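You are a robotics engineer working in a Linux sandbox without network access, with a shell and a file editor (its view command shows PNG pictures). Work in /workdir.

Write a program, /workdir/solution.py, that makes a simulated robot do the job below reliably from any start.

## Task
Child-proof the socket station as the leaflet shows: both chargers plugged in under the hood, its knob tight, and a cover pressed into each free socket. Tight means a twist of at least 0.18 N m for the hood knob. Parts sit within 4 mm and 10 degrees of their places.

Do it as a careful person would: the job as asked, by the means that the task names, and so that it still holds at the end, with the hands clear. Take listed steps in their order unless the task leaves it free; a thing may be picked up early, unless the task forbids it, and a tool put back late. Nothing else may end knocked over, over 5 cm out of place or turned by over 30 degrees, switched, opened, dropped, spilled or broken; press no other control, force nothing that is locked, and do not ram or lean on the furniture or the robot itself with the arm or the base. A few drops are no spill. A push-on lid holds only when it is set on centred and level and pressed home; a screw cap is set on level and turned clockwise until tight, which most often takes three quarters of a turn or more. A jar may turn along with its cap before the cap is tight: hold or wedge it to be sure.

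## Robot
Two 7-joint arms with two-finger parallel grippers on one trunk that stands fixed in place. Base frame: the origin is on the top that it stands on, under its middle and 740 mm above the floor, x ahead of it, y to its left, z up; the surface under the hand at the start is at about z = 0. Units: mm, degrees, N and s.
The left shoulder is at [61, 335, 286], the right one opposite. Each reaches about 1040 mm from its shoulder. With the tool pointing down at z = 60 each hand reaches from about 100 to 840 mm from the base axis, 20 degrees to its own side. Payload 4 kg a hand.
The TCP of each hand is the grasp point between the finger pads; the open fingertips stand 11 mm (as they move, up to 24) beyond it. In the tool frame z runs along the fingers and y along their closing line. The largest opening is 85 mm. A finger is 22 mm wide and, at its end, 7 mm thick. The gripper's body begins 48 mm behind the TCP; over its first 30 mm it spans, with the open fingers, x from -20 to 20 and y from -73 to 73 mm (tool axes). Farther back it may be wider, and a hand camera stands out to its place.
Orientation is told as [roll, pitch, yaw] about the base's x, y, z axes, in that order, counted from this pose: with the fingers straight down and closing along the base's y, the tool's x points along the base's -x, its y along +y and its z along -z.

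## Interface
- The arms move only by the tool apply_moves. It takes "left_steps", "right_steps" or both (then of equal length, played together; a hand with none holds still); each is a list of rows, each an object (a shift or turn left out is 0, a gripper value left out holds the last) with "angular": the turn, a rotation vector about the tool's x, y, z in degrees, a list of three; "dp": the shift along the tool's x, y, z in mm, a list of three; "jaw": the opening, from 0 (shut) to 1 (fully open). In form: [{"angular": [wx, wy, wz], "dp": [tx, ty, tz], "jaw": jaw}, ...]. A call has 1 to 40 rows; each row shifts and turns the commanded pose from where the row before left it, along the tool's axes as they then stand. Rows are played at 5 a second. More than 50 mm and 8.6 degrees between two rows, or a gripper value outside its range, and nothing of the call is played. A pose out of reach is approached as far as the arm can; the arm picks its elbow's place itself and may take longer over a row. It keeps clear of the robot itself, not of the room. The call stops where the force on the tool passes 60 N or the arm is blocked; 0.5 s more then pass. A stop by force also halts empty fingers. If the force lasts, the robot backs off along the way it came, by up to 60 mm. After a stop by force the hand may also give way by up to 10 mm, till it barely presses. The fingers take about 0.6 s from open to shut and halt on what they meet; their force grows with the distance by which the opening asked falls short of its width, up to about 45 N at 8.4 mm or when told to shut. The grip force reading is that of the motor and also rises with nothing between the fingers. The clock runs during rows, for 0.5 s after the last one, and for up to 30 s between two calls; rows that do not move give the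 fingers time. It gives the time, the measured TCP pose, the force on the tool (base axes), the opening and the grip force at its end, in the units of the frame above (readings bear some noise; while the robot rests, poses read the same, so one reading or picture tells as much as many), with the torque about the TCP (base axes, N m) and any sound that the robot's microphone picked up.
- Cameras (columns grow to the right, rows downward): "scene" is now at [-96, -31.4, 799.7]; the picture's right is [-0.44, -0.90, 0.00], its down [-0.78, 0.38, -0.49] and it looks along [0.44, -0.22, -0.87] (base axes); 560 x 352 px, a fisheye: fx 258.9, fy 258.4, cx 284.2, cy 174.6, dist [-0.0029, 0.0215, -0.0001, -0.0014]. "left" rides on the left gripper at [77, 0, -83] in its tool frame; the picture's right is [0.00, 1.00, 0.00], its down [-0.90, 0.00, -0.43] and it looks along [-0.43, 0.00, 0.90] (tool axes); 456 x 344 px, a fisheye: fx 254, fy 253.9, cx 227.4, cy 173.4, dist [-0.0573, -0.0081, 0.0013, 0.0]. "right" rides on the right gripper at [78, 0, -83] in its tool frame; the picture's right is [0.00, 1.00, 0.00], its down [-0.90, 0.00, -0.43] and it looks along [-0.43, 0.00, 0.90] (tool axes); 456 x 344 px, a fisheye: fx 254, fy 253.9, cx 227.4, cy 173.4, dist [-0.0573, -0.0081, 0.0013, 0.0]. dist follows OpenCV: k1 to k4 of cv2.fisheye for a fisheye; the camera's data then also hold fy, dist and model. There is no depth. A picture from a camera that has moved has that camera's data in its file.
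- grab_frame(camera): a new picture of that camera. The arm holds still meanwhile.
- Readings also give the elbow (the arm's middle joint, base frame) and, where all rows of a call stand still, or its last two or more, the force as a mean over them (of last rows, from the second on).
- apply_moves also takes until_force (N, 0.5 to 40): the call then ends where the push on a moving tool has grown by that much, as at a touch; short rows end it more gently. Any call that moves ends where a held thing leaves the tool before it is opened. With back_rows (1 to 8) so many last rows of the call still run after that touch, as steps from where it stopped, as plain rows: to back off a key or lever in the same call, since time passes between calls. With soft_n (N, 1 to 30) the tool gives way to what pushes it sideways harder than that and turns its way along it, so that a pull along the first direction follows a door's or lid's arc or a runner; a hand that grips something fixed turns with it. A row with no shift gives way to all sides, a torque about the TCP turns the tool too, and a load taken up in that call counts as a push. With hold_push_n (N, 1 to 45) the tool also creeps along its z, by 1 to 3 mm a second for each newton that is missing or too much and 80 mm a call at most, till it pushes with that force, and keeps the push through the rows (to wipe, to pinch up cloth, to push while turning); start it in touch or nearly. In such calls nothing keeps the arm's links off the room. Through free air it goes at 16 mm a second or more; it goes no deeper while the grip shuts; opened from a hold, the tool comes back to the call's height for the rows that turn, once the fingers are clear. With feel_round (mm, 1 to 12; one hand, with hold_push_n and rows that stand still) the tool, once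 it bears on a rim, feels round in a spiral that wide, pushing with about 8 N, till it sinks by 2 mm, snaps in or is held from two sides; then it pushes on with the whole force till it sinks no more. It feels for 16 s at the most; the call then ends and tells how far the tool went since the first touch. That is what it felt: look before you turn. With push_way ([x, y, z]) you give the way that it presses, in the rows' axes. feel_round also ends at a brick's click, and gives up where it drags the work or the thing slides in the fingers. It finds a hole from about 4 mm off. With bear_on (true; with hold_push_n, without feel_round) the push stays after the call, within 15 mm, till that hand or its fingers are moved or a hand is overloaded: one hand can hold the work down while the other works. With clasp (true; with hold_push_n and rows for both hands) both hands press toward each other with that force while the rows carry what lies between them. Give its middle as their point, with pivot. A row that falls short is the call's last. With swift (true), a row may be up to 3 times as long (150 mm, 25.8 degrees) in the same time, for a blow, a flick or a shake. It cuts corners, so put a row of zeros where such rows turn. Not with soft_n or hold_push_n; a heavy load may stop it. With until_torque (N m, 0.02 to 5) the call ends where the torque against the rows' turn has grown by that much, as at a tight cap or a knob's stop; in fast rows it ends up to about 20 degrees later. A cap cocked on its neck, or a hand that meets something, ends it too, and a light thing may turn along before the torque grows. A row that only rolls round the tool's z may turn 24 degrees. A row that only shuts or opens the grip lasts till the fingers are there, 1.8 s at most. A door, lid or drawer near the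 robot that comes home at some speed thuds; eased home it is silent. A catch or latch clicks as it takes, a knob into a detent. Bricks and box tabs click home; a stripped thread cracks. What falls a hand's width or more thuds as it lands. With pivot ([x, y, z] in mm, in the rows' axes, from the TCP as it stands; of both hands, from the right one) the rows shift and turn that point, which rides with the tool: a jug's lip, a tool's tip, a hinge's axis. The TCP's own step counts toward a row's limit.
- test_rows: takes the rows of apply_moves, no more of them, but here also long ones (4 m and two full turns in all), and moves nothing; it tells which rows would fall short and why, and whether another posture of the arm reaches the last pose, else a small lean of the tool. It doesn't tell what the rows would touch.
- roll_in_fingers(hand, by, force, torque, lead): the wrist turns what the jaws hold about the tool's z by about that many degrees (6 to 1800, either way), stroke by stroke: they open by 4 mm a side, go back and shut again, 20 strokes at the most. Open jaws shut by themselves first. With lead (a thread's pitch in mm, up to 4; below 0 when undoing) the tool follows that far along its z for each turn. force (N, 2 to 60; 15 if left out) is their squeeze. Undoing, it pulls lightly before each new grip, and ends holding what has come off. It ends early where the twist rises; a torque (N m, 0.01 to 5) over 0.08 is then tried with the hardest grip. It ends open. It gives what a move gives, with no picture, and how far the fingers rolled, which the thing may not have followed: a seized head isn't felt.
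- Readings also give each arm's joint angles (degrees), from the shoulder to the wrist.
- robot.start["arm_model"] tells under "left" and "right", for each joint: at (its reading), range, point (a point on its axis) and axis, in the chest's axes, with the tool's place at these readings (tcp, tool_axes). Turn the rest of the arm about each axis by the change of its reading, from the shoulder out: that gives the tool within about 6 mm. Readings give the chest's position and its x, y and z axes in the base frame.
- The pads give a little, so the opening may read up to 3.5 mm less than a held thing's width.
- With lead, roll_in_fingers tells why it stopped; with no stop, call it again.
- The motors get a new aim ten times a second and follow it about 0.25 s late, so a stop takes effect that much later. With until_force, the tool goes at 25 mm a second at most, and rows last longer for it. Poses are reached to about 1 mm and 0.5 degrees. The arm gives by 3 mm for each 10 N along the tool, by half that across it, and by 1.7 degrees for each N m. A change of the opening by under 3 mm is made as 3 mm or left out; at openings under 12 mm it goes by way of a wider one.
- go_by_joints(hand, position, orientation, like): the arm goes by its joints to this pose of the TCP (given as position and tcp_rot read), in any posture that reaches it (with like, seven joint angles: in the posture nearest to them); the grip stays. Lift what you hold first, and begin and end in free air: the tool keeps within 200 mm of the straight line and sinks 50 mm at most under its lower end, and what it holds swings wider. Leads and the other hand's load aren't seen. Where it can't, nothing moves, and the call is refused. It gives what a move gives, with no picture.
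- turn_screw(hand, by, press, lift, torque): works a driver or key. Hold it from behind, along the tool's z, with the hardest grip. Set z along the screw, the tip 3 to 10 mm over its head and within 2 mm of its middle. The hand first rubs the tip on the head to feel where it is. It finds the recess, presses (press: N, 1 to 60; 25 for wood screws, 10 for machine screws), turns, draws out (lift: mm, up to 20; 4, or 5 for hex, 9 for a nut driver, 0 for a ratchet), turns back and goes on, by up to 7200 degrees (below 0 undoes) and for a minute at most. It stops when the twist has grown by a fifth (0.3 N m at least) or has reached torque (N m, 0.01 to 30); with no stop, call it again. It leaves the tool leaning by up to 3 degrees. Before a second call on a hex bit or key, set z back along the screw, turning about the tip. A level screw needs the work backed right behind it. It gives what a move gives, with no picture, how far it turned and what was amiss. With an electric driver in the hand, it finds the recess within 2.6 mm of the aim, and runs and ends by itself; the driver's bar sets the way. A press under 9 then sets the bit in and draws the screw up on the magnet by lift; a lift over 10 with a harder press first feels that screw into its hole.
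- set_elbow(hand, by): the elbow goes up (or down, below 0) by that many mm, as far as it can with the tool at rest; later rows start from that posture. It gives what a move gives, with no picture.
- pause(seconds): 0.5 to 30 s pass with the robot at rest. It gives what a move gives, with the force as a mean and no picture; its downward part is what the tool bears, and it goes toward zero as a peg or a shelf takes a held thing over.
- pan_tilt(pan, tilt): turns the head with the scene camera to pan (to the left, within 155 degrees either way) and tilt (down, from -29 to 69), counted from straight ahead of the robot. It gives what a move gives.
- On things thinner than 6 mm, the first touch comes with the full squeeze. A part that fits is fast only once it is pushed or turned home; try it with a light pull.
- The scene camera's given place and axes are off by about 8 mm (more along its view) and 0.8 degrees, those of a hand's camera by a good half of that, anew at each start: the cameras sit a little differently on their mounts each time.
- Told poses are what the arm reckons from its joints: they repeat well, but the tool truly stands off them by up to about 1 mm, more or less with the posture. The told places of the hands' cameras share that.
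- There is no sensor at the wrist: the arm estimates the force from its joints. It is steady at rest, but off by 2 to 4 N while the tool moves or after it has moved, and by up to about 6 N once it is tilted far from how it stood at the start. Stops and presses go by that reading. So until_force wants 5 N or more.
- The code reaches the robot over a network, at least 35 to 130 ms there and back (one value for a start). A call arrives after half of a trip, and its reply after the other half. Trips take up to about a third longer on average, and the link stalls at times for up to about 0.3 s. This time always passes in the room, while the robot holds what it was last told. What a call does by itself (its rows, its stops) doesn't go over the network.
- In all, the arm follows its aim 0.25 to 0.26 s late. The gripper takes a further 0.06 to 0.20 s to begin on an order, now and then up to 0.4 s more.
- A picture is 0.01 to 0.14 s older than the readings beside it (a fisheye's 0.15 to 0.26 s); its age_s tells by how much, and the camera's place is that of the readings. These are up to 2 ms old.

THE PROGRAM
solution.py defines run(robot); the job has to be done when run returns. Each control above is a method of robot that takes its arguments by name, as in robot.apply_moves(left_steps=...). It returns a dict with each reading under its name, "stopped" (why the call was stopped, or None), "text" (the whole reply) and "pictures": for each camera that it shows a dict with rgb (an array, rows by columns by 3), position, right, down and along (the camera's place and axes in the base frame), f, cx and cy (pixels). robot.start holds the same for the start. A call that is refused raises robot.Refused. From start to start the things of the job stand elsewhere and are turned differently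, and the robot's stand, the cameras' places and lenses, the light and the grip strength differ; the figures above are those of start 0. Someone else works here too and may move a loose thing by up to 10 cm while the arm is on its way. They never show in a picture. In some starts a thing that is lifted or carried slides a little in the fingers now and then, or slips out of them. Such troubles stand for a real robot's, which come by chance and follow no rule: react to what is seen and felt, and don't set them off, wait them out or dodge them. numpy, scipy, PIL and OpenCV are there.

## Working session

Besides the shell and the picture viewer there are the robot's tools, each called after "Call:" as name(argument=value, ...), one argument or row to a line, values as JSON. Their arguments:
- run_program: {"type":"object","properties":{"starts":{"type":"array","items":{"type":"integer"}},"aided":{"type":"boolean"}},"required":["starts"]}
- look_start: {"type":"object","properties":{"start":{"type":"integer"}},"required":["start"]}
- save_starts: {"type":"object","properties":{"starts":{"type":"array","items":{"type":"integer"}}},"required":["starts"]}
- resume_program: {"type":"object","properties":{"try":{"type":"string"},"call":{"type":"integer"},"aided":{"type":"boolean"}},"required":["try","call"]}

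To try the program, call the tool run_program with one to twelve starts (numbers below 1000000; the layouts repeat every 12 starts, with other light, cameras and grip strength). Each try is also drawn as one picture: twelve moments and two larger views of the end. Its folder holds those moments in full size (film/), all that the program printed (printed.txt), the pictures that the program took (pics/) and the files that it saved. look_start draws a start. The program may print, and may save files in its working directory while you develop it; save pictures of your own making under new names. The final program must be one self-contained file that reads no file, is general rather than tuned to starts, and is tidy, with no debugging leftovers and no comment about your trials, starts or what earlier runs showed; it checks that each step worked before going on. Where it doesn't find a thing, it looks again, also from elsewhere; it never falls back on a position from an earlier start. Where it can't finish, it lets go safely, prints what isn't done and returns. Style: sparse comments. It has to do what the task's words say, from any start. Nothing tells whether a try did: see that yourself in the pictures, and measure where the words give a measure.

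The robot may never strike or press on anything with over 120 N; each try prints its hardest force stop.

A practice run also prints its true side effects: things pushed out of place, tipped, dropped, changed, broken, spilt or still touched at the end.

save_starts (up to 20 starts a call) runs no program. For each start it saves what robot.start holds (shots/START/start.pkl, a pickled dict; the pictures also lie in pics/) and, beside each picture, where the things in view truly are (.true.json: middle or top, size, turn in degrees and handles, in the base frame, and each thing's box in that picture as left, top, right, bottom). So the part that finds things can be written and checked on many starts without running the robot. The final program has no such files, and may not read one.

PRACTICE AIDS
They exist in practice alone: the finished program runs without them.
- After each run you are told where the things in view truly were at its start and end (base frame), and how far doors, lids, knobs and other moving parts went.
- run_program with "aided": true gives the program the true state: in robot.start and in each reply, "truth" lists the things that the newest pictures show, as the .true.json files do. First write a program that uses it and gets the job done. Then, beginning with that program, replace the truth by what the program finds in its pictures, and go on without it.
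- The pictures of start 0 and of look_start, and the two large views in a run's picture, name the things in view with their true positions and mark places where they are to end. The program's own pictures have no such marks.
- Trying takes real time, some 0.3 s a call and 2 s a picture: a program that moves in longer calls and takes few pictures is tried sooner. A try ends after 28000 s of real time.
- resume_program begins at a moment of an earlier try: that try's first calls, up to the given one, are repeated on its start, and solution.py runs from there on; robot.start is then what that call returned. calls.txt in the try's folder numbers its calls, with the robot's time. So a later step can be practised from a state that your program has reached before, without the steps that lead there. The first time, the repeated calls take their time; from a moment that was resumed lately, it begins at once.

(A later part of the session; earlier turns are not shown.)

```bash
cd /workdir && cat src/e_job.py
```

```text
@dataclass(frozen=True)
class Grip:
    """How a part is taken: the pads' middle line crosses its axis at `level`, and their lowest
    corner stays `gap` over its foot."""
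    width: float
    opening: float
    level: float
    gap: float
    turns: tuple


ANY_TURN = tuple(range(0, 360, 15))
GRIPS = {COVER: Grip(33, 45, 6, 1.9, ANY_TURN), CHARGER: Grip(34, 43, 24, 13, (0, 180)),
         HOOD: Grip(54, 70, 39, 30, (0, 180)), KNOB: Grip(30, 44, 10, 4.5, ANY_TURN)}
TILTS = (0, 6, -6, 12, -12, 18, -18, 24, -24, 32, -32, 40, -40)
KNOB_TORQUE = 0.28


def grips_on(shape):
    """All tool poses for taking a part, in the part's frame, with a cost for their tilt."""
    grip, poses, costs = GRIPS[shape], [], []
    for turn, tilt in itertools.product(grip.turns, TILTS):
        a, aside = np.radians(tilt), np.clip(tilt / 3, -6, 6) * shape.round
        reach = (grip.level - grip.gap - 11 * abs(np.sin(a)) + aside * np.sin(a)) / np.cos(a)
        poses.append(pose([0, 0, grip.level], turn, tilt) @ pose([-aside, 0, fingertip(grip.width) - reach]) @ DOWN)
        costs.append((tilt / 8) ** 2)
    return np.array(poses), np.array(costs)


def holds_on(thing):
    """Tool poses, in the part's frame, that take it from above as it lies, with a cost for their tilt."""
    shape, grip, R = thing.shape, GRIPS[thing.shape], thing.T[:3, :3]
    lines = [R @ pose(yaw=turn)[:3, 1] for turn in grip.turns]
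    lines += [side * R[:, 2 if shape is HOOD else 0] for side in (1, -1) if not shape.round]
    poses, costs = [], []
    for line, tilt, aside in itertools.product(lines, (0, 15, -15, 30, -30), (-36, 36) if shape is HOOD else (0,)):
        if abs(line[2]) < 0.9:
            point = frame(line, [0, 0, -1], thing.centre + aside * R[:, 0])
            poses.append(inv(thing.T) @ point @ pose(pitch=tilt) @ pose([0, 0, 4 - fingertip(grip.width)]))
            costs.append((tilt / 10) ** 2)
    return np.array(poses), np.array(costs)


def take_over_costs(shape, hold):
    """The cost of each proper grip on a part that the other hand has at `hold`."""
    grips, costs = grips_on(shape)
    gap = np.min([hands_gap(hold, grips @ pose([0, 0, -back]), GRIPS[shape].opening) for back in (0, 25)], 0)
    return np.where(gap > 2, costs + beyond(-gap, -18, 2), np.inf)


class Search:
    """The odds, for each offset and turn of a held part, that this is where it goes in."""

    def __init__(self, spread, swing=0.0):
        steps = np.arange(-7, 7.1, 0.5)
        self.cells = np.stack(np.meshgrid(steps, steps, np.arange(-90, 90) if swing else [0], indexing="ij"), -1)
        self.odds = ((1 + (norm(self.cells[..., :2]) / spread) ** 2 / 4) ** -3
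                     * (1 + (self.cells[..., 2] / (swing or 1)) ** 2 / 3) ** -2)

    def best(self):
        return self.cells.reshape(-1, 3)[gaussian_filter(self.odds, 1.5, mode="constant").argmax()]

    def rule_out(self, probe, dipped=False):
        """Takes in a miss; `dipped` tells that the blades did find the slots' bevels."""
        turn = abs(self.cells[..., 2] - probe[2])
        off = norm(self.cells[..., :2] - probe[:2]) + SLOT * np.sin(np.radians(turn))
        bevel = np.clip((2.2 - off) / 1.2, 0, 1)
        self.odds *= 0.04 + (bevel * np.clip((turn - 1.5) / 2, 0.1, 1) if dipped else 1 - bevel)


@dataclass(eq=False)
class Seat:
    """Where a part belongs, in the frame of a block's face."""
    shape: Shape
    block: int
    local: np.ndarray
    filled: bool = False


class Station:
    """What is known of the table, and the looking that keeps it up to date."""

    def __init__(self, robot):
        self.robot = robot
        self.arms = [Arm(robot, "left"), Arm(robot, "right")]
        self.fixed = [Thing(TABLE, pose([0, 0, -100])), Thing(COLUMN, pose())]
        self.fixed += [Thing(COLUMN, pose([*arm.shoulder[:2], 0])) for arm in self.arms]
        self.leaflet, self.head_error = None, np.zeros(3)
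        self.faces, self.pitches = [], [0, 0]
        self.seats, self.loose, self.rails = [], [], []

    def place_of(self, seat, arm=None):
        return (arm.faces if arm else self.faces)[seat.block] @ seat.local

    def obstacles(self, skip=None):
        things = self.fixed + self.loose + self.rails + [Thing(BLOCK, raised(T, -FACE)) for T in self.faces]
        things += [Thing(seat.shape, self.place_of(seat)) for seat in self.seats if seat.filled]
        return [thing for thing in things + [self.leaflet] if thing and thing is not skip]

    def gaps(self, poses, balls, skip=None):
        """The gap between the hand at each pose and each obstacle."""
        centres = apply(poses, balls[:, :3])
        return np.stack([(t.distance(centres) - balls[:, 3]).min(-1) for t in self.obstacles(skip)], -1)

    def effort(self, arm, poses, opening, rise=0, skip=None):
        """The cost of working at each pose and coming down to it from `rise` over it."""
        gaps = self.gaps(poses, hand_spheres(opening), skip)
        crowding = np.where(gaps.min(-1) > 0.5, beyond(-gaps, -12, 4).sum(-1), np.inf)
        return np.maximum(arm.strain(poses), arm.strain(raised(poses, rise))) + crowding

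    def travel(self, arm, goal):
        self.make_way(arm)
        self.cross(arm, goal)

    def cross(self, arm, goal):
        """Up and away from the arms' columns as far as is needed, across, and down to the goal."""
        def lifted(T, level, room):
            columns = np.array([t.T[:2, 3] for t in self.fixed if t.shape is COLUMN]) - T[:2, 3]
            ahead = max([x + np.sqrt(room ** 2 - y ** 2) for x, y in columns if np.hypot(x, y) < room], default=0)
            options = [shifted(T, [ahead, 0, h]) for h in np.arange(max(level - T[2, 3], 0), -1, -20)]
            return next((U for U in options if np.isfinite(arm.strain(U))), T)

        best = None
        for room, level in itertools.product((0, 190, 240), (0, 130, 160, 190, 230, 280, 340)):
            first, last = lifted(arm.aim, level, room), lifted(goal, level, room)
            stops = [first] + arm.route(first, last)
            path = np.vstack([np.linspace(arm.aim, first, 8), arm.sweep(stops), np.linspace(last, goal, 8)])
            gaps = self.gaps(path, arm.spheres())
            spare = (gaps - np.minimum(np.minimum(gaps[0], gaps[-1]) - 4, 18)).min()
            if best is None or spare > best[0]:
                best = spare, stops
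            if spare >= 0:
                break
        spare, stops = best
        if spare < -12:
            raise Blocked("there is no free way")
        if not np.allclose(stops[0], arm.aim):
            arm.slide(stops[0], 35)
        for T in stops[1:]:
            arm.swing(T)
        if not np.allclose(stops[-1], goal):
            arm.slide(goal, 35)

    def make_way(self, arm):
        for other in self.arms:
            if other is not arm:
                self.park(other)
        if arm.parked:
            arm.swing(self.ready(arm))
            arm.parked = False

    @staticmethod
    def ready(arm):
        return pose([290, 30 * arm.side, 300], 120 * arm.side) @ DOWN

    def park(self, arm):
        if arm.parked:
            return
        if arm.aim[2, 3] < 270:
            self.cross(arm, self.ready(arm))
        self.stow(arm)

    @staticmethod
    def stow(arm):
        arm.swing(pose([430, 420 * arm.side, 500], 180) @ DOWN)
        arm.parked = True

    def viewpoints(self, arm, point, distance, pitches=(0, 12, 25)):
        """Tool poses that have the point in the free part of the picture, with their cost."""
        sight = pose([-77, 0, 83], pitch=-20) @ pose([0, 0, -distance])
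        poses = np.array([pose(point, yaw, pitch) @ pose(-sight[:3, 3]) @ DOWN
                          for yaw in ANY_TURN for pitch in pitches])
        return poses, self.effort(arm, poses, 85) + self.glare(poses)

    @staticmethod
    def glare(poses):
        """A cost for looking away from the robot, where tops mirror the light."""
        return np.maximum(-poses[..., 0, 0], 0) ** 2

    def go_to_one(self, arm, poses, costs):
        """Goes to the cheapest of the poses that the arm can get to, and gives its index."""
        for i in np.argsort(costs)[:6]:
            if np.isfinite(costs[i]):
                try:
                    self.travel(arm, poses[i])
                    return i
                except Blocked:
                    continue
        raise Blocked(f"the {arm.name} hand cannot get to where it is needed")

    def look_from(self, arm, poses, costs):
        self.go_to_one(arm, poses, costs)
        return arm.look()

    def look_at(self, point, distance=260, arms=None, pitches=(12, 25)):
        options = [(arm, *self.viewpoints(arm, point, distance, pitches)) for arm in arms or self.arms]
        arm, poses, costs = min(options, key=lambda o: o[2].min() + 2 * o[0].parked)
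        self.make_way(arm)
        if arm.read("width") < 80:
            arm.jaw(85)
        return self.look_from(arm, poses, costs)

    def scene(self, pan=0, tilt=62):
        for arm in sorted(self.arms, key=lambda arm: arm.parked):
            self.park(arm)
        self.robot.pan_tilt(pan=pan, tilt=tilt)
        self.robot.pause(seconds=0.5)
        view = View(self.robot.grab_frame(camera="scene")["pictures"]["scene"])
        view.eye = view.eye + self.head_error
        return view

    def in_area(self, view, T):
        """Whether a find lies between the arms and is no picture on the leaflet."""
        if not (-60 < T[0, 3] < 620 and abs(T[1, 3]) < 550):
            return False
        return not self.leaflet or self.leaflet.distance(np.linspace(view.eye, T[:3, 3], 200)).min() > 8

    def known(self, shape, loose=False):
        things = [Thing(shape, self.place_of(seat)) for seat in self.seats if seat.filled and seat.shape is shape]
        return things + [t for t in self.loose if loose and t.shape is shape and t.state != "glimpsed"]

    def blobs(self, view, shape):
        found = find_blobs(view.hide(self.known(shape)), PORT if shape is CHARGER else shape, RAIL.size[2] * bool(shape.blades))
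        return [T for T in found if self.in_area(view, T)]

    def glimpse(self, view):
        return [Thing(shape, T, "glimpsed") for shape in (COVER, HOOD, KNOB) for T in self.blobs(view, shape)]

    def find_station(self):
        """Finds the blocks, calibrates both hand cameras on their slots, and lays out the seats."""
        for pan, tilt in ((0, 62), (0, 48), (-20, 55), (20, 55)):
            view = self.scene(pan, tilt)
            rough = find_blocks(view)
            if rough:
                break
        else:
            raise Trouble("the socket station is not in sight")
        self.faces = list(rough)
        self.leaflet = find_leaflet(view, rough)
        self.loose = self.glimpse(view)
        self.fixed += [Thing(Shape("unseen", (120, 136, STUD_TOP + 5)), T) for T in rough]
        for arm, block in zip(self.arms, (1, 0)):
            self.calibrate(arm, block)
            self.measure_block(arm, 1 - block)
        del self.fixed[-2:]
        self.head_error = np.mean([(T - U)[:3, 3] for T, U in zip(self.faces, rough)], 0)
        for thing in self.loose + [self.leaflet] * bool(self.leaflet):
            thing.T = shifted(thing.T, self.head_error)
        self.lay_out_seats()

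    def lay_out_seats(self):
        main = int(np.argmax(self.pitches))
        outward = np.sign(apply(inv(self.faces[main]), self.faces[1 - main][:3, 3])[0, 1] * -1)
        post = pose([0, outward * self.pitches[main], 0])
        self.fixed.append(Thing(POST, self.faces[main] @ post))
        for block, pitch in enumerate(self.pitches):
            for x, y in socket_spots(pitch):
                shape = CHARGER if block == main and y * outward > 0 else COVER
                self.seats.append(Seat(shape, block, pose([x, y, 0])))
        self.seats += [Seat(HOOD, main, post), Seat(KNOB, main, raised(post, HOOD.size[2]))]

    def calibrate(self, arm, block):
        poses, costs = self.viewpoints(arm, self.faces[block][:3, 3], 230, (0, 25))
        spins, tilted = arm.joints_for(poses)[:, 6], np.arange(len(poses)) % 2
        sightings = []
        for i, spin in enumerate((-130, -65, 0, 65, 130, 95, 30, -30, -95)):
            view = self.look_from(arm, poses, costs + ((spins - spin) / 10) ** 2 + 50 * (tilted != i % 2))
            score, face, pitch = find_face(view, self.faces[block])
            slots = find_slots(view, face, pitch, 3.5) if score > 0.4 else []
            print("   face", round(score, 2), face[:2, 3], pitch, len(slots))  #D
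            if len(slots) >= 5:
                self.faces[block], self.pitches[block] = face, pitch
                sightings.append((view, *map(np.array, zip(*slots))))
            if len(sightings) >= 5:
                mount, face, miss = solve_mount(sightings, self.faces[block])
                print("   mount", desc(mount), desc(face), miss)  #D
                if miss < 0.4:
                    arm.mount = mount
                    arm.faces[block] = self.faces[block] = face
                    return
        raise Trouble(f"the {arm.name} camera could not be checked on the sockets")

    def measure_block(self, arm, block):
        poses, costs = self.viewpoints(arm, self.faces[block][:3, 3], 220)
        for _ in range(4):
            view = self.look_from(arm, poses, costs)
            costs = costs + 20 * (norm(poses[:, :3, 0] - arm.aim[:3, 0]) < 0.7)
            score, face, pitch = find_face(view, self.faces[block])
            face[:3, :3] = face[:3, :3] if not self.pitches[block] else self.faces[block][:3, :3]
            face, count = refine_face(view, face, pitch, free=not self.pitches[block])
            print("   block", round(score, 2), desc(face), pitch, count)  #D
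            if score > 0.4 and count >= 5:
                arm.faces[block] = face
                if not self.pitches[block]:
                    self.faces[block] = face
                return
        raise Trouble("a socket block could not be measured")

    def stand(self, view, shape, T):
        """The exact pose of a part that rests at about T, if it does."""
        if shape is CHARGER and T[2, 2] > 0.99:
            T = find_port(view, T, 5, range(-20, 21, 5))
            if T is None:
                return None
        T, support = fit([view], shape, T, (8, 8, 0, 0, 0, 0 if shape.round else 6),
                         (3, 2, 2) if shape is CHARGER else (8, 5, 3, 2, 2))
        print("   stand", shape.name, desc(T), round(support, 2), truth_of(shape, T))  #D
        return T if support > (0.4 if shape is CHARGER else 0.55) else None

    def rail_under(self, view, T):
        rail = find_rail(view, T)
        if rail is not None:
            self.rails = [r for r in self.rails if apart(r.T, rail) > 150] + [Thing(RAIL, rail)]
        return rail

    def take_stock(self, view):
        """Enters every loose part that a hand's picture shows well."""
        rail = None
        for shape in (COVER, CHARGER, HOOD, KNOB):
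            for T in self.blobs(view, shape):
                T = self.stand(view, shape, T) if norm(T[:3, 3] - view.eye) < 380 else None
                if T is None:
                    continue
                if shape.blades:
                    if rail is None or Thing(RAIL, rail).distance(T[:3, 3]) > 5:
                        rail = self.rail_under(view, T)
                    if rail is None:
                        continue
                    if shape.round:
                        T = pose(T[:3, 3], yaw_of(rail))
                self.loose = [t for t in self.loose if t.shape is not shape or shape.blades and apart(t.T, T) > 30]
                self.loose.append(Thing(shape, T))

    def missing(self, shape):
        return sum(seat.shape is shape for seat in self.seats) - len(self.known(shape, True))

    def survey(self, shape, last_seen=None):
        """Looks the table over anew for the parts of this shape."""
        view = self.scene()
        self.leaflet = find_leaflet(view, self.faces) or self.leaflet
        self.loose = [t for t in self.loose if t.shape is CHARGER and shape is not CHARGER] + self.glimpse(view)
        spots = [t.centre for t in self.loose if t.shape is COVER and shape.blades]
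        while spots:
            group = [p for p in spots if norm(p - spots[0]) < 190]
            spots = [p for p in spots if norm(p - spots[0]) >= 190]
            self.take_stock(self.look_at(np.mean(group, 0)))
        spots = [t.centre for t in self.loose if t.shape is shape and t.state == "glimpsed"]
        spots += [np.r_[last_seen[:2], 20]] if last_seen is not None else []
        spots += [np.array([x, y, 20]) for x in (300, 130, 440) for y in (220, -60, -340)]
        tried = []
        for spot in spots:
            if self.missing(shape) > 0:
                self.hunt(shape, spot, tried)
        self.loose = [t for t in self.loose if t.shape is not shape or t.state != "glimpsed"]
        print("   loose", [(t.shape.name, t.state[0], t.T[:2, 3].round().tolist()) for t in self.loose])  #D

    def hunt(self, shape, spot, tried):
        """Looks round the spot for a part that is missing."""
        try:
            view = self.look_at(spot, 280)
            if shape.blades:
                self.take_stock(view)
            finds = [self.resting_point(view, T[:3, 3] + 1.2 * shape.middle, shape) for T in find_blobs(view.hide(self.known(shape, True)), shape, 0)
                     if self.in_area(view, T) and norm(T[:3, 3] - spot) < 220]
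            for point in sorted(finds, key=lambda p: norm(p - spot))[:3]:
                if self.missing(shape) > 0 and all(norm(point - other) > 25 for other in tried):
                    tried.append(point)
                    self.study(shape, point)
        except Blocked:
            pass

    def resting_point(self, view, point, shape):
        """About where a part is that shows in the direction of the point."""
        ray = unit(point - view.eye)
        line = view.eye + np.arange(50, 1500, 3)[:, None] * ray
        solid = np.min([t.distance(line) for t in self.obstacles() if t.shape in (TABLE, BLOCK, RAIL)], 0) < 0
        return line[solid.argmax()] + ray * 0.6 * shape.size[2] / ray[2]

    def in_front(self, point, sight):
        """The things that may hide a part at that point from a camera in the direction `sight`."""
        return [t for t in self.obstacles() if t.shape not in (TABLE, COLUMN, LEAFLET) and t.state != "glimpsed"
                and 0 < t.distance(point + sight) < t.distance(point) < 120]

    def study(self, shape, point):
        """Looks at a find from several sides and enters it as it lies."""
        options = [(arm, *self.viewpoints(arm, point, 140 + shape.size[0], (-35, -27, -18, -5))) for arm in self.arms]
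        arm, poses, costs = min(options, key=lambda o: np.sort(np.minimum(o[2], 50))[:40].sum() + 60 * o[0].parked)
        sights = unit(apply(poses, HAND_CAMERA)[:, 0] - point)
        line = point + sights[:, None] * np.arange(25, 150, 8)[:, None]
        hidden = np.min([t.distance(line) for t in self.obstacles() if t.state != "glimpsed"], 0).min(1)
        costs = costs + 40 * (sights[:, 2] - 0.55) + beyond(-hidden, -0.4 * shape.size[1], 4)
        self.make_way(arm)
        arm.jaw(85)
        views = []
        for _ in range(4):
            i = self.go_to_one(arm, poses, costs)
            views.append(arm.look().hide(self.in_front(point, sights[i]) + self.known(shape, True)))
            costs = costs + 80 * np.maximum(unit(sights[:, :2]) @ unit(sights[i, :2]) - 0.2, 0) ** 2
        T, support = find_fallen(views, shape, point)
        thing = Thing(shape, T, "fallen")
        print("   study", shape.name, "pic", STATE["pics"], point, desc(T), round(support, 2), truth_of(shape, T))  #D
        room = min(t.distance(thing.centre) for t in self.obstacles() if t.state != "glimpsed")
        if support > 0.4 and room > 3:
            self.loose = [t for t in self.loose if t.shape is not shape or t.state != "glimpsed" or apart(t.T, T) > 40]
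            self.loose.append(thing)
```

```bash
cd /workdir && sed -n 1,330p src/f_work.py
```

```text
class Handling(Station):
    """Taking parts up, passing them on and putting them down."""

    def taking(self, arm, thing, grips, skip):
        """The cost of taking the thing with each of the grips."""
        poses = thing.T @ grips
        slope = abs(poses[:, 2, 1])
        return (self.effort(arm, poses, GRIPS[thing.shape].opening, 70, skip) + self.glare(poses)
                + np.where(slope < 0.4, (slope / 0.05) ** 2, np.inf))

    def relocate(self, view, thing):
        """Finds the thing again and tells how far it has moved."""
        before = thing.T
        if thing.state == "fallen":
            T = self.stand(view, thing.shape, before)
        else:
            self.loose.remove(thing)
            self.take_stock(view)
            near = [t for t in self.loose if t.shape is thing.shape and t.state == "standing"
                    and (not t.shape.blades or apart(t.T, before) < 30)]
            T = None
            if near:
                self.loose[self.loose.index(near[0])] = thing
                turn = wrap(yaw_of(near[0].T) - yaw_of(before), 180) * (thing.shape is not KNOB)
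                T, thing.state = pose(near[0].T[:3, 3], yaw_of(before) + turn), "standing"
        if T is None:
            raise Trouble(f"the {thing.shape.name} is not where it was")
        thing.T = T
        return apart(before, T) + norm(turn_between(before, T))

    def pick(self, arm, thing, choices):
        """Takes the thing with the cheapest of the grips that `choices` gives for the arm."""
        failed = []
        self.make_way(arm)
        arm.jaw(GRIPS[thing.shape].opening)
        for _ in range(10):
            grips, costs = choices(arm)
            costs = costs + sum(30 * (norm((thing.T @ grips)[:, :3, 0] - way) < 0.3) for way in failed)
            if not np.isfinite(costs.min()):
                break
            choice = grips[costs.argmin()]
            print("   grip", desc(choice @ DOWN), costs.min())  #D
            try:
                self.travel(arm, raised(thing.T @ choice, 70))
                if self.relocate(arm.look(), thing) > 10:
                    continue
                if arm.reaches(thing.T @ choice) and self.close_on(arm, thing, choice):
                    return
            except Blocked as why:  #D
                print("   blocked", why)  #D
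            except Blocked:
                pass
            failed.append((thing.T @ choice)[:3, 0])
        raise Trouble(f"the {thing.shape.name} could not be taken")

    def close_on(self, arm, thing, choice):
        shape, goal = thing.shape, thing.T @ choice
        up = frame(goal[:3, 1], [0, 0, 1])[:3, 2]
        arm.slide(shifted(goal, up * (45 if thing.state == "fallen" else 30)))
        arm.push(goal, 5, until_force=10)
        T = self.stand(arm.look(), shape, thing.T) if norm(arm.measured[:3, 3] - goal[:3, 3]) < 2.5 else None
        if T is not None and apart(T, thing.T) < 3:
            width = self.grasp(arm, shape, T)
            if arm.held:
                self.loose.remove(thing)
                arm.bias = inv(self.sight_load(arm, arm.look(), (0,))) @ arm.held.T
            elif shape is CHARGER and thing.state == "fallen" and 32 < width < 38:
                # Its two sides look alike; the width tells that they were mixed up.
                thing.T = thing.T @ pose(yaw=90)
        arm.push(shifted(arm.aim, 24 * up), 6)
        arm.slide(raised(arm.aim, 40))
        return bool(arm.held)

    @staticmethod
    def grasp(arm, shape, T):
        """Shuts the fingers on a part at T, which the pads centre and square, and keeps it if it
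        is as wide as it should be. Gives the width."""
        T = inv(arm.measured) @ T @ pose(shape.middle)
        across = T[1, :3]
        line = unit(across * [1, 1, 0]) if shape.round else np.sign(across) * (abs(across) == abs(across).max())
        arm.jaw(0)
        width = arm.read("width")
        if abs(width - norm(line * shape.size)) > (1.2 if shape is CHARGER else 3):
            arm.jaw(GRIPS[shape].opening)
        else:
            T[:3, :3] = Rotation.align_vectors([0, 1, 0], T[:3, :3] @ line)[0].as_matrix() @ T[:3, :3]
            arm.held = Thing(shape, shifted(T, [0, -T[1, 3], 0]) @ pose(-shape.middle))
        return width

    def meeting(self, giver, taker, grip):
        """Poses in the air at which one hand can take the part from the other, with their cost."""
        turns = np.tile(np.eye(4), (2500, 1, 1))
        turns[:, :3, :3] = Rotation.random(len(turns), random_state=0).as_matrix()
        poses = np.vstack([shifted(turns, [x, 0, z]) for x, z in ((380, 190), (420, 240), (330, 300))])
        costs = poses[:, 2, 3] / 50
        for arm, tools in ((giver, giver.carrying(poses)), (taker, poses @ grip)):
            wrists = apply(tools, [0, 0, -arm.links[2]])[:, 0]
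            costs = costs + arm.strain(tools) + arm.strain(tools @ pose([0, 0, -90])) + beyond(-arm.side * wrists[:, 1], -220, 40)
        best = np.argsort(costs)[:60]
        poses, costs = poses[best], costs[best]
        for tools in (giver.carrying(poses), poses @ grip):
            costs = costs + beyond(-self.gaps(tools, hand_spheres(85)).min(1), -50, 8)
        return poses, costs

    def hand_over(self, giver):
        """Passes the part to the other hand, which takes it the right way up."""
        taker, shape = self.arms[giver is self.arms[0]], giver.held.shape
        opening = GRIPS[shape].opening
        grip = grips_on(shape)[0][take_over_costs(shape, inv(giver.held.T)).argmin()]
        poses, costs = self.meeting(giver, taker, grip)
        print("   meeting", desc(grip @ DOWN), costs.min(), desc(poses[costs.argmin()]))  #D
        self.go_to_one(giver, giver.carrying(poses), costs)
        taker.jaw(opening)
        taker.swing(giver.load @ grip @ pose([0, 0, -90]))
        try:
            T = giver.load
            for back in (45, 0):
                views = [giver.look(), taker.look()]
                T, support = fit(views, shape, T, (4, 4, 4, 2, 2, 0 if shape.round else 2), (12, 8, 5, 3, 2), T)
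                print("   offered", desc(inv(giver.load) @ T), round(support, 2), truth_of(shape, T))  #D
                if taker.push(T @ grip @ pose([0, 0, -back]), 6, until_force=12):
                    raise Trouble("the hands got in each other's way")
            self.grasp(taker, shape, T)
            if not taker.held:
                raise Trouble(f"the other hand missed the {shape.name}")
            giver.held = None
            giver.jaw(opening + 6)
        finally:
            empty = taker if giver.held else giver
            empty.push(empty.aim @ pose([0, 0, -90]), 10)
            self.stow(empty)
            taker.parked = empty is taker
        taker.bias = inv(self.sight_load(taker, taker.look(), (0,))) @ taker.held.T
        return taker

    def put_down(self, arm):
        """Lays the held part on a free spot of the table."""
        spots = np.array([[x, y, 10] for x in range(140, 420, 20) for y in range(-300, 320, 20)], float)
        room = np.min([t.distance(spots) for t in self.obstacles() if t.shape is not TABLE], 0)
        best = np.argsort(norm(spots - arm.aim[:3, 3]) / 100 + beyond(-room, -75, 8))[:5]
        poses = np.array([pose([*spots[i, :2], 130], turn) @ DOWN for i in best for turn in ANY_TURN])
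        self.go_to_one(arm, poses, arm.strain(poses) + np.arange(len(poses)) // len(ANY_TURN))
        arm.push(raised(arm.aim, -110), 5, until_force=7)
        self.let_go(arm)

    @staticmethod
    def let_go(arm):
        shape, arm.held = arm.held.shape, None
        arm.jaw(GRIPS[shape].opening)
        arm.slide(raised(arm.aim, 60), 15)

    @staticmethod
    def sight_load(arm, view, drops):
        """How the held part seems to sit in the fingers, if it has slid by about one of `drops`."""
        shape, tool = arm.held.shape, arm.measured
        slack = (0.05, 0.3, 5, 0, 0, 0) if shape.round else (0.7, 0.3, 5, 0, 4, 0)
        axes = frame(tool[:3, 1], arm.load[:3, 2])
        fits = [fit([view], shape, arm.load @ pose([0, 0, -drop]), slack, (8, 5, 3), axes) for drop in drops]
        return inv(tool) @ max(fits, key=lambda f: f[1])[0]


class Job(Handling):
    """Takes the parts one by one and fits them."""

    def options(self, arm, thing, seats):
        """For each seat, the cost of each proper grip on the thing with this arm."""
        grips, tilt = grips_on(thing.shape)
        cost = self.taking(arm, thing, grips, thing) + tilt
        flips = range(0, 360, 90 if thing.shape is KNOB else 180)
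        opening = GRIPS[thing.shape].opening
        return [cost + np.min([self.effort(arm, self.place_of(seat) @ pose(yaw=flip) @ grips, opening, 60, thing)
                               for flip in flips], 0) for seat in seats]

    def plan(self, shape):
        """The next part of this shape to take, its seat, the arm for it and the cost."""
        seats = [seat for seat in self.seats if seat.shape is shape and not seat.filled]
        things = [thing for thing in self.loose if thing.shape is shape]
        things = [thing for thing in things if thing.state == "fallen"][:1] or things
        if not things:
            raise Trouble(f"no loose {shape.name} is in sight")
        costs = np.array([[np.min(self.options(arm, t, seats), 1) for t in things] for arm in self.arms])
        costs = np.minimum(costs, 1000) + np.array([arm.parked for arm in self.arms])[:, None, None]
        best, arms = costs.min(0), costs.argmin(0)
        i, k = min(zip(*linear_sum_assignment(best)), key=lambda p: best[p] + 5 * self.arms[arms[p]].parked)
        print("   plan", shape.name, things[i].T[:2, 3], self.place_of(seats[k])[:2, 3], costs[:, i, k])  #D
        return things[i], seats[k], self.arms[arms[i, k]], best[i, k]

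    def fetch(self, shape):
        """Gets a part into a hand the right way up. Gives the arm, the seat and whether it had fallen."""
        def holds(arm):
            grips, tilt = holds_on(thing)
            passing = [take_over_costs(shape, grip).min() for grip in grips]
            return grips, self.taking(arm, thing, grips, None) + tilt + passing

        thing, seat, arm, cost = self.plan(shape)
        if cost > (45 if thing.state == "fallen" else 500):
            costs = [holds(giver)[1].min() for giver in self.arms]
            print("   holds", costs)  #D
            if min(costs) < cost:
                giver = self.arms[np.argmin(costs)]
                self.pick(giver, thing, holds)
                return self.hand_over(giver), seat, True
        self.pick(arm, thing, lambda arm: (grips_on(shape)[0], self.options(arm, thing, [seat])[0]))
        return arm, seat, thing.state == "fallen"

    def line_up(self, arm, seat, height):
        """Brings the held part over its seat, measures both, and gives the pose it is to end in."""
        flips = np.array([pose(yaw=turn) for turn in (ANY_TURN if seat.shape is KNOB else (0, 180))])
        poses = arm.carrying(self.place_of(seat, arm) @ flips)
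        costs = self.effort(arm, poses, GRIPS[seat.shape].opening, height) + self.glare(poses)
        flip = flips[self.go_to_one(arm, raised(poses, height), costs)]
        view = arm.look()
        before = arm.held.T  #D
        arm.held.T = self.sight_load(arm, view, (0, 5, 10, 15)) @ arm.bias
        face, count = refine_face(view, arm.faces[seat.block], self.pitches[seat.block])
        print("   in hand", desc(inv(before) @ arm.held.T), truth_of(seat.shape, arm.load), "face", desc(inv(arm.faces[seat.block]) @ face)[[0, 1, 5]], count)  #D
        return face @ seat.local @ flip

    @staticmethod
    def touch_down(arm, place, start, end, force):
        """Lowers the held part over `place` till it meets something, and gives its height."""
        arm.push(arm.carrying(raised(place, start)), 10)
        arm.push(arm.carrying(raised(place, end)), 2.5, until_force=force)
        return arm.load[2, 3] - place[2, 3]

    def gauge(self, arm, seat, place, gripped):
        """Stands the blades on the face beside their slots, to tell how far the part has slid
        from the pose in which it was gripped."""
        blades = seat.shape.blades
        beside = shifted(place, self.faces[seat.block][:3, :2] @ (np.sign(seat.local[:2, 3]) * [SLOT, 5]))
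        miss = self.touch_down(arm, beside, blades + 10, blades - 9, 10) - blades
        if miss < -7:
            raise Trouble(f"the {seat.shape.name} is not held as it should be")
        slid = (arm.measured @ gripped)[2, 3] - place[2, 3] - blades
        tipped = norm(turn_between(gripped, arm.held.T))
        print("   gauge miss", round(miss, 1), "slid", round(slid, 1), "tipped", round(tipped, 1))  #D
        if abs(slid) < 0.9 and tipped < 2.5:
            arm.held.T = gripped
            arm.shift_load([0, 0, -slid])
            slid = tipped = 0
        else:
            ray = apply(arm.load, seat.shape.middle)[0] - apply(arm.measured, HAND_CAMERA)[0]
            arm.shift_load(-miss * ray / min(ray[2], -0.5 * norm(ray)) if miss else 0)
        arm.push(raised(arm.aim, 4), 4)
        return abs(slid) + tipped

    def feel_for_slots(self, arm, place, search):
        """Probes till the blades are well in the slots. Breaks off if the part slides in the fingers."""
        blades = arm.held.shape.blades
        for _ in range(60):
            probe = search.best()
            trial = place @ pose([*probe[:2], 0], probe[2])
            rest = arm.force
            depth = blades - self.touch_down(arm, trial, blades + 3, blades - 11, 11)
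            first = depth  #D
            for force in (14, 18):
                if 2.2 < depth < 5.5:
                    arm.bear_down(force, rest)
                    depth = blades + place[2, 3] - arm.load[2, 3]
            print("   probe", probe, round(first, 1), round(depth, 1))  #D
            if depth > 4:
                return True
            arm.push(arm.carrying(raised(trial, blades + (6 if depth > 1.2 else 3))), 5)
            if depth < -1.2:
                return False
            search.rule_out(probe, depth > 1.2)
        raise Trouble(f"the {arm.held.shape.name}'s blades did not find the slots")

    @staticmethod
    def press(arm, rest):
        """Pushes ever harder till it snaps in, then eases off. Tells whether it did."""
        snapped = any(arm.bear_down(force, rest) for force in (18, 24, 29, 34, 39, 44, 48, 48))
        arm.push(shifted(arm.aim, (arm.measured - arm.aim)[:3, 3]), 6)
        return snapped

    def plug_in(self, arm, seat, doubt):
        shape = seat.shape
        for _ in range(3):
            gripped = arm.held.T
            place = self.line_up(arm, seat, shape.blades + (40 if shape is COVER else 55))
            rest = arm.force
            slid = self.gauge(arm, seat, place, gripped)
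            doubt += min(slid, 5)
            if self.feel_for_slots(arm, place, Search(0.9 + 0.1 * doubt, 1.2 + 1.5 * doubt * shape.round)):
                break
            arm.slide(raised(arm.aim, 20))
        else:
            raise Trouble(f"the {shape.name} keeps sliding in the fingers")
        snapped = not doubt and self.press(arm, rest)
        self.let_go(arm)
        if self.height_in_seat(arm, seat) > 3 or not snapped:
            self.press_top(arm, seat)

    def press_top(self, arm, seat):
        """Presses a part home with the shut fingertips and feels that it is down."""
        top = raised(self.place_of(seat, arm), seat.shape.size[2] + fingertip(0))
        poses = np.array([top @ pose(yaw=turn) @ DOWN for turn in ANY_TURN])
        costs = self.effort(arm, poses, 0, 40) + norm(poses[:, :3, 0] - arm.aim[:3, 0])
        arm.jaw(0)
        goal = poses[self.go_to_one(arm, raised(poses, 40), costs)]
        arm.slide(raised(goal, 20), 10)
        rest = arm.force
        arm.push(raised(goal, -2), 2.5, until_force=10)
        first = arm.measured[2, 3] - goal[2, 3]  #D
        snapped = self.press(arm, rest)
        left = arm.measured[2, 3] - goal[2, 3]
        print("   press top", round(first, 1), snapped, round(left, 1))  #D
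        arm.slide(raised(goal, 60))
        if not snapped and abs(left) > 1.5:
            raise Trouble(f"the {seat.shape.name} did not go home")

    def put_over_stud(self, arm, seat, clear, down):
        """Lowers the hood or knob from the height at which it clears the stud to under `down`."""
        place = self.line_up(arm, seat, clear + 22)
        search = Search(1.2)
        for _ in range(20):
            probe = search.best()
            trial = place @ pose([*probe[:2], 0])
            height = self.touch_down(arm, trial, clear + 6, -5, 8)
            print("   stud", probe, round(height, 1))  #D
            if height < down:
                return height
            arm.push(raised(arm.aim, 5), 5)
            search.rule_out(probe)
        raise Trouble(f"the {seat.shape.name} did not go down over the stud")

    def set_hood(self, arm, seat):
        self.put_over_stud(arm, seat, STUD_TOP, 7)
```

```bash
cd /workdir && sed -n 331,800p src/f_work.py
```

```text
        self.let_go(arm)
        if abs(self.height_in_seat(arm, seat)) > 5:
            raise Trouble("the hood does not sit on the block")

    def screw_knob(self, arm, seat):
        height = self.put_over_stud(arm, seat, STUD_TOP - HOOD.size[2], 8.5)
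        opening = GRIPS[KNOB].opening
        if arm.held.T[2, 2] > -0.9995 or norm(arm.held.T[:2, 3]) > 1 or abs(height - 5.8) > 1.5:
            self.let_go(arm)
            grips, tilt = grips_on(KNOB)
            poses = raised(self.place_of(seat, arm), 5.8) @ grips[tilt == 0]
            goal = poses[self.go_to_one(arm, raised(poses, 40), self.effort(arm, poses, opening, 40) + self.glare(poses))]
            if arm.push(goal, 4, until_force=10):
                raise Trouble("the knob is not on its stud")
        arm.held = None
        for _ in range(7):
            arm.roll(720, torque=KNOB_TORQUE, lead=1.0)
            if "rose to the torque" in arm.reply["text"] and self.twist_felt(arm) > 0.2:
                break
        else:
            raise Trouble("the knob did not get tight")
        arm.slide(raised(arm.aim, 60), 15)
        if self.height_in_seat(arm, seat) > 3:
            raise Trouble("the knob is tight but not down on the hood")

    @staticmethod
    def twist_felt(arm):
        """Turns the knob a little further in the hardest grip, and gives the twist that this takes."""
        arm.jaw(0)
        twists = []
        for _ in range(4):
            arm.push(arm.aim @ pose(yaw=2), 5)
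            twists.append(arm.read("moment")[2])
        arm.jaw(GRIPS[KNOB].opening)
        print("   twists", twists)  #D
        return np.mean(twists[1:])

    def height_in_seat(self, arm, seat):
        """Looks whether the part stands at its seat, and gives its height over it."""
        place, view = self.place_of(seat, arm), arm.look()
        slack = (1, 1, 4, 0, 0, 0 if seat.shape.round else 4)
        T, support = max((fit([view], seat.shape, raised(place, h), slack) for h in (0, 8)), key=lambda f: f[1])
        print("   sits", seat.shape.name, desc(inv(place) @ T), round(support, 2), truth_of(seat.shape, T))  #D
        if support < 0.3 or apart(T, place) > 5:
            raise Trouble(f"the {seat.shape.name} is not in its place")
        return T[2, 3] - place[2, 3]

    def fit_one(self, shape):
        arm, seat, fallen = self.fetch(shape)
        if shape.blades:
            self.plug_in(arm, seat, 4 * fallen)
        elif shape is HOOD:
            self.set_hood(arm, seat)
        else:
            self.screw_knob(arm, seat)
        seat.filled = True

    def withdraw(self):
        """Lifts the hands off the work and empties them. Gives where the last one was."""
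        last = None
        for arm in self.arms:
            if not arm.parked:
                arm.aim = arm.measured
                last = arm.aim[:3, 3]
                arm.push(raised(arm.aim, np.clip(150 - last[2], 0, 50)), 10)
                if arm.held:
                    self.put_down(arm)
                    last = arm.aim[:3, 3]
        return last

    def fit_all(self, shape):
        setbacks, upset = 0, False
        while any(seat.shape is shape and not seat.filled for seat in self.seats):
            try:
                if upset:
                    self.survey(shape, self.withdraw())
                self.fit_one(shape)
                upset = False
            except Trouble as why:
                print(f"Setback: {why}.")
                dump(self)  #D
                setbacks, upset = setbacks + 1, True
                if setbacks > (12 if shape is COVER else 6):
                    raise

    def work(self):
        self.find_station()
        self.survey(CHARGER)
        for shape in (CHARGER, COVER, HOOD, KNOB):
            self.fit_all(shape)

    def clear_hands(self):
        self.withdraw()
        for arm in sorted(self.arms, key=lambda arm: arm.parked):
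            self.park(arm)


def run(robot):
    job = Job(robot)
    for step in (job.work, job.clear_hands):
        try:
            step()
        except (Trouble, robot.Refused) as why:
            print(f"Stopped: {why}.")
    left = [seat.shape.name for seat in job.seats if not seat.filled] if job.seats else ["all parts"]
    print(f"Not fitted: {', '.join(left)}." if left else "The station is child-proofed.")
```

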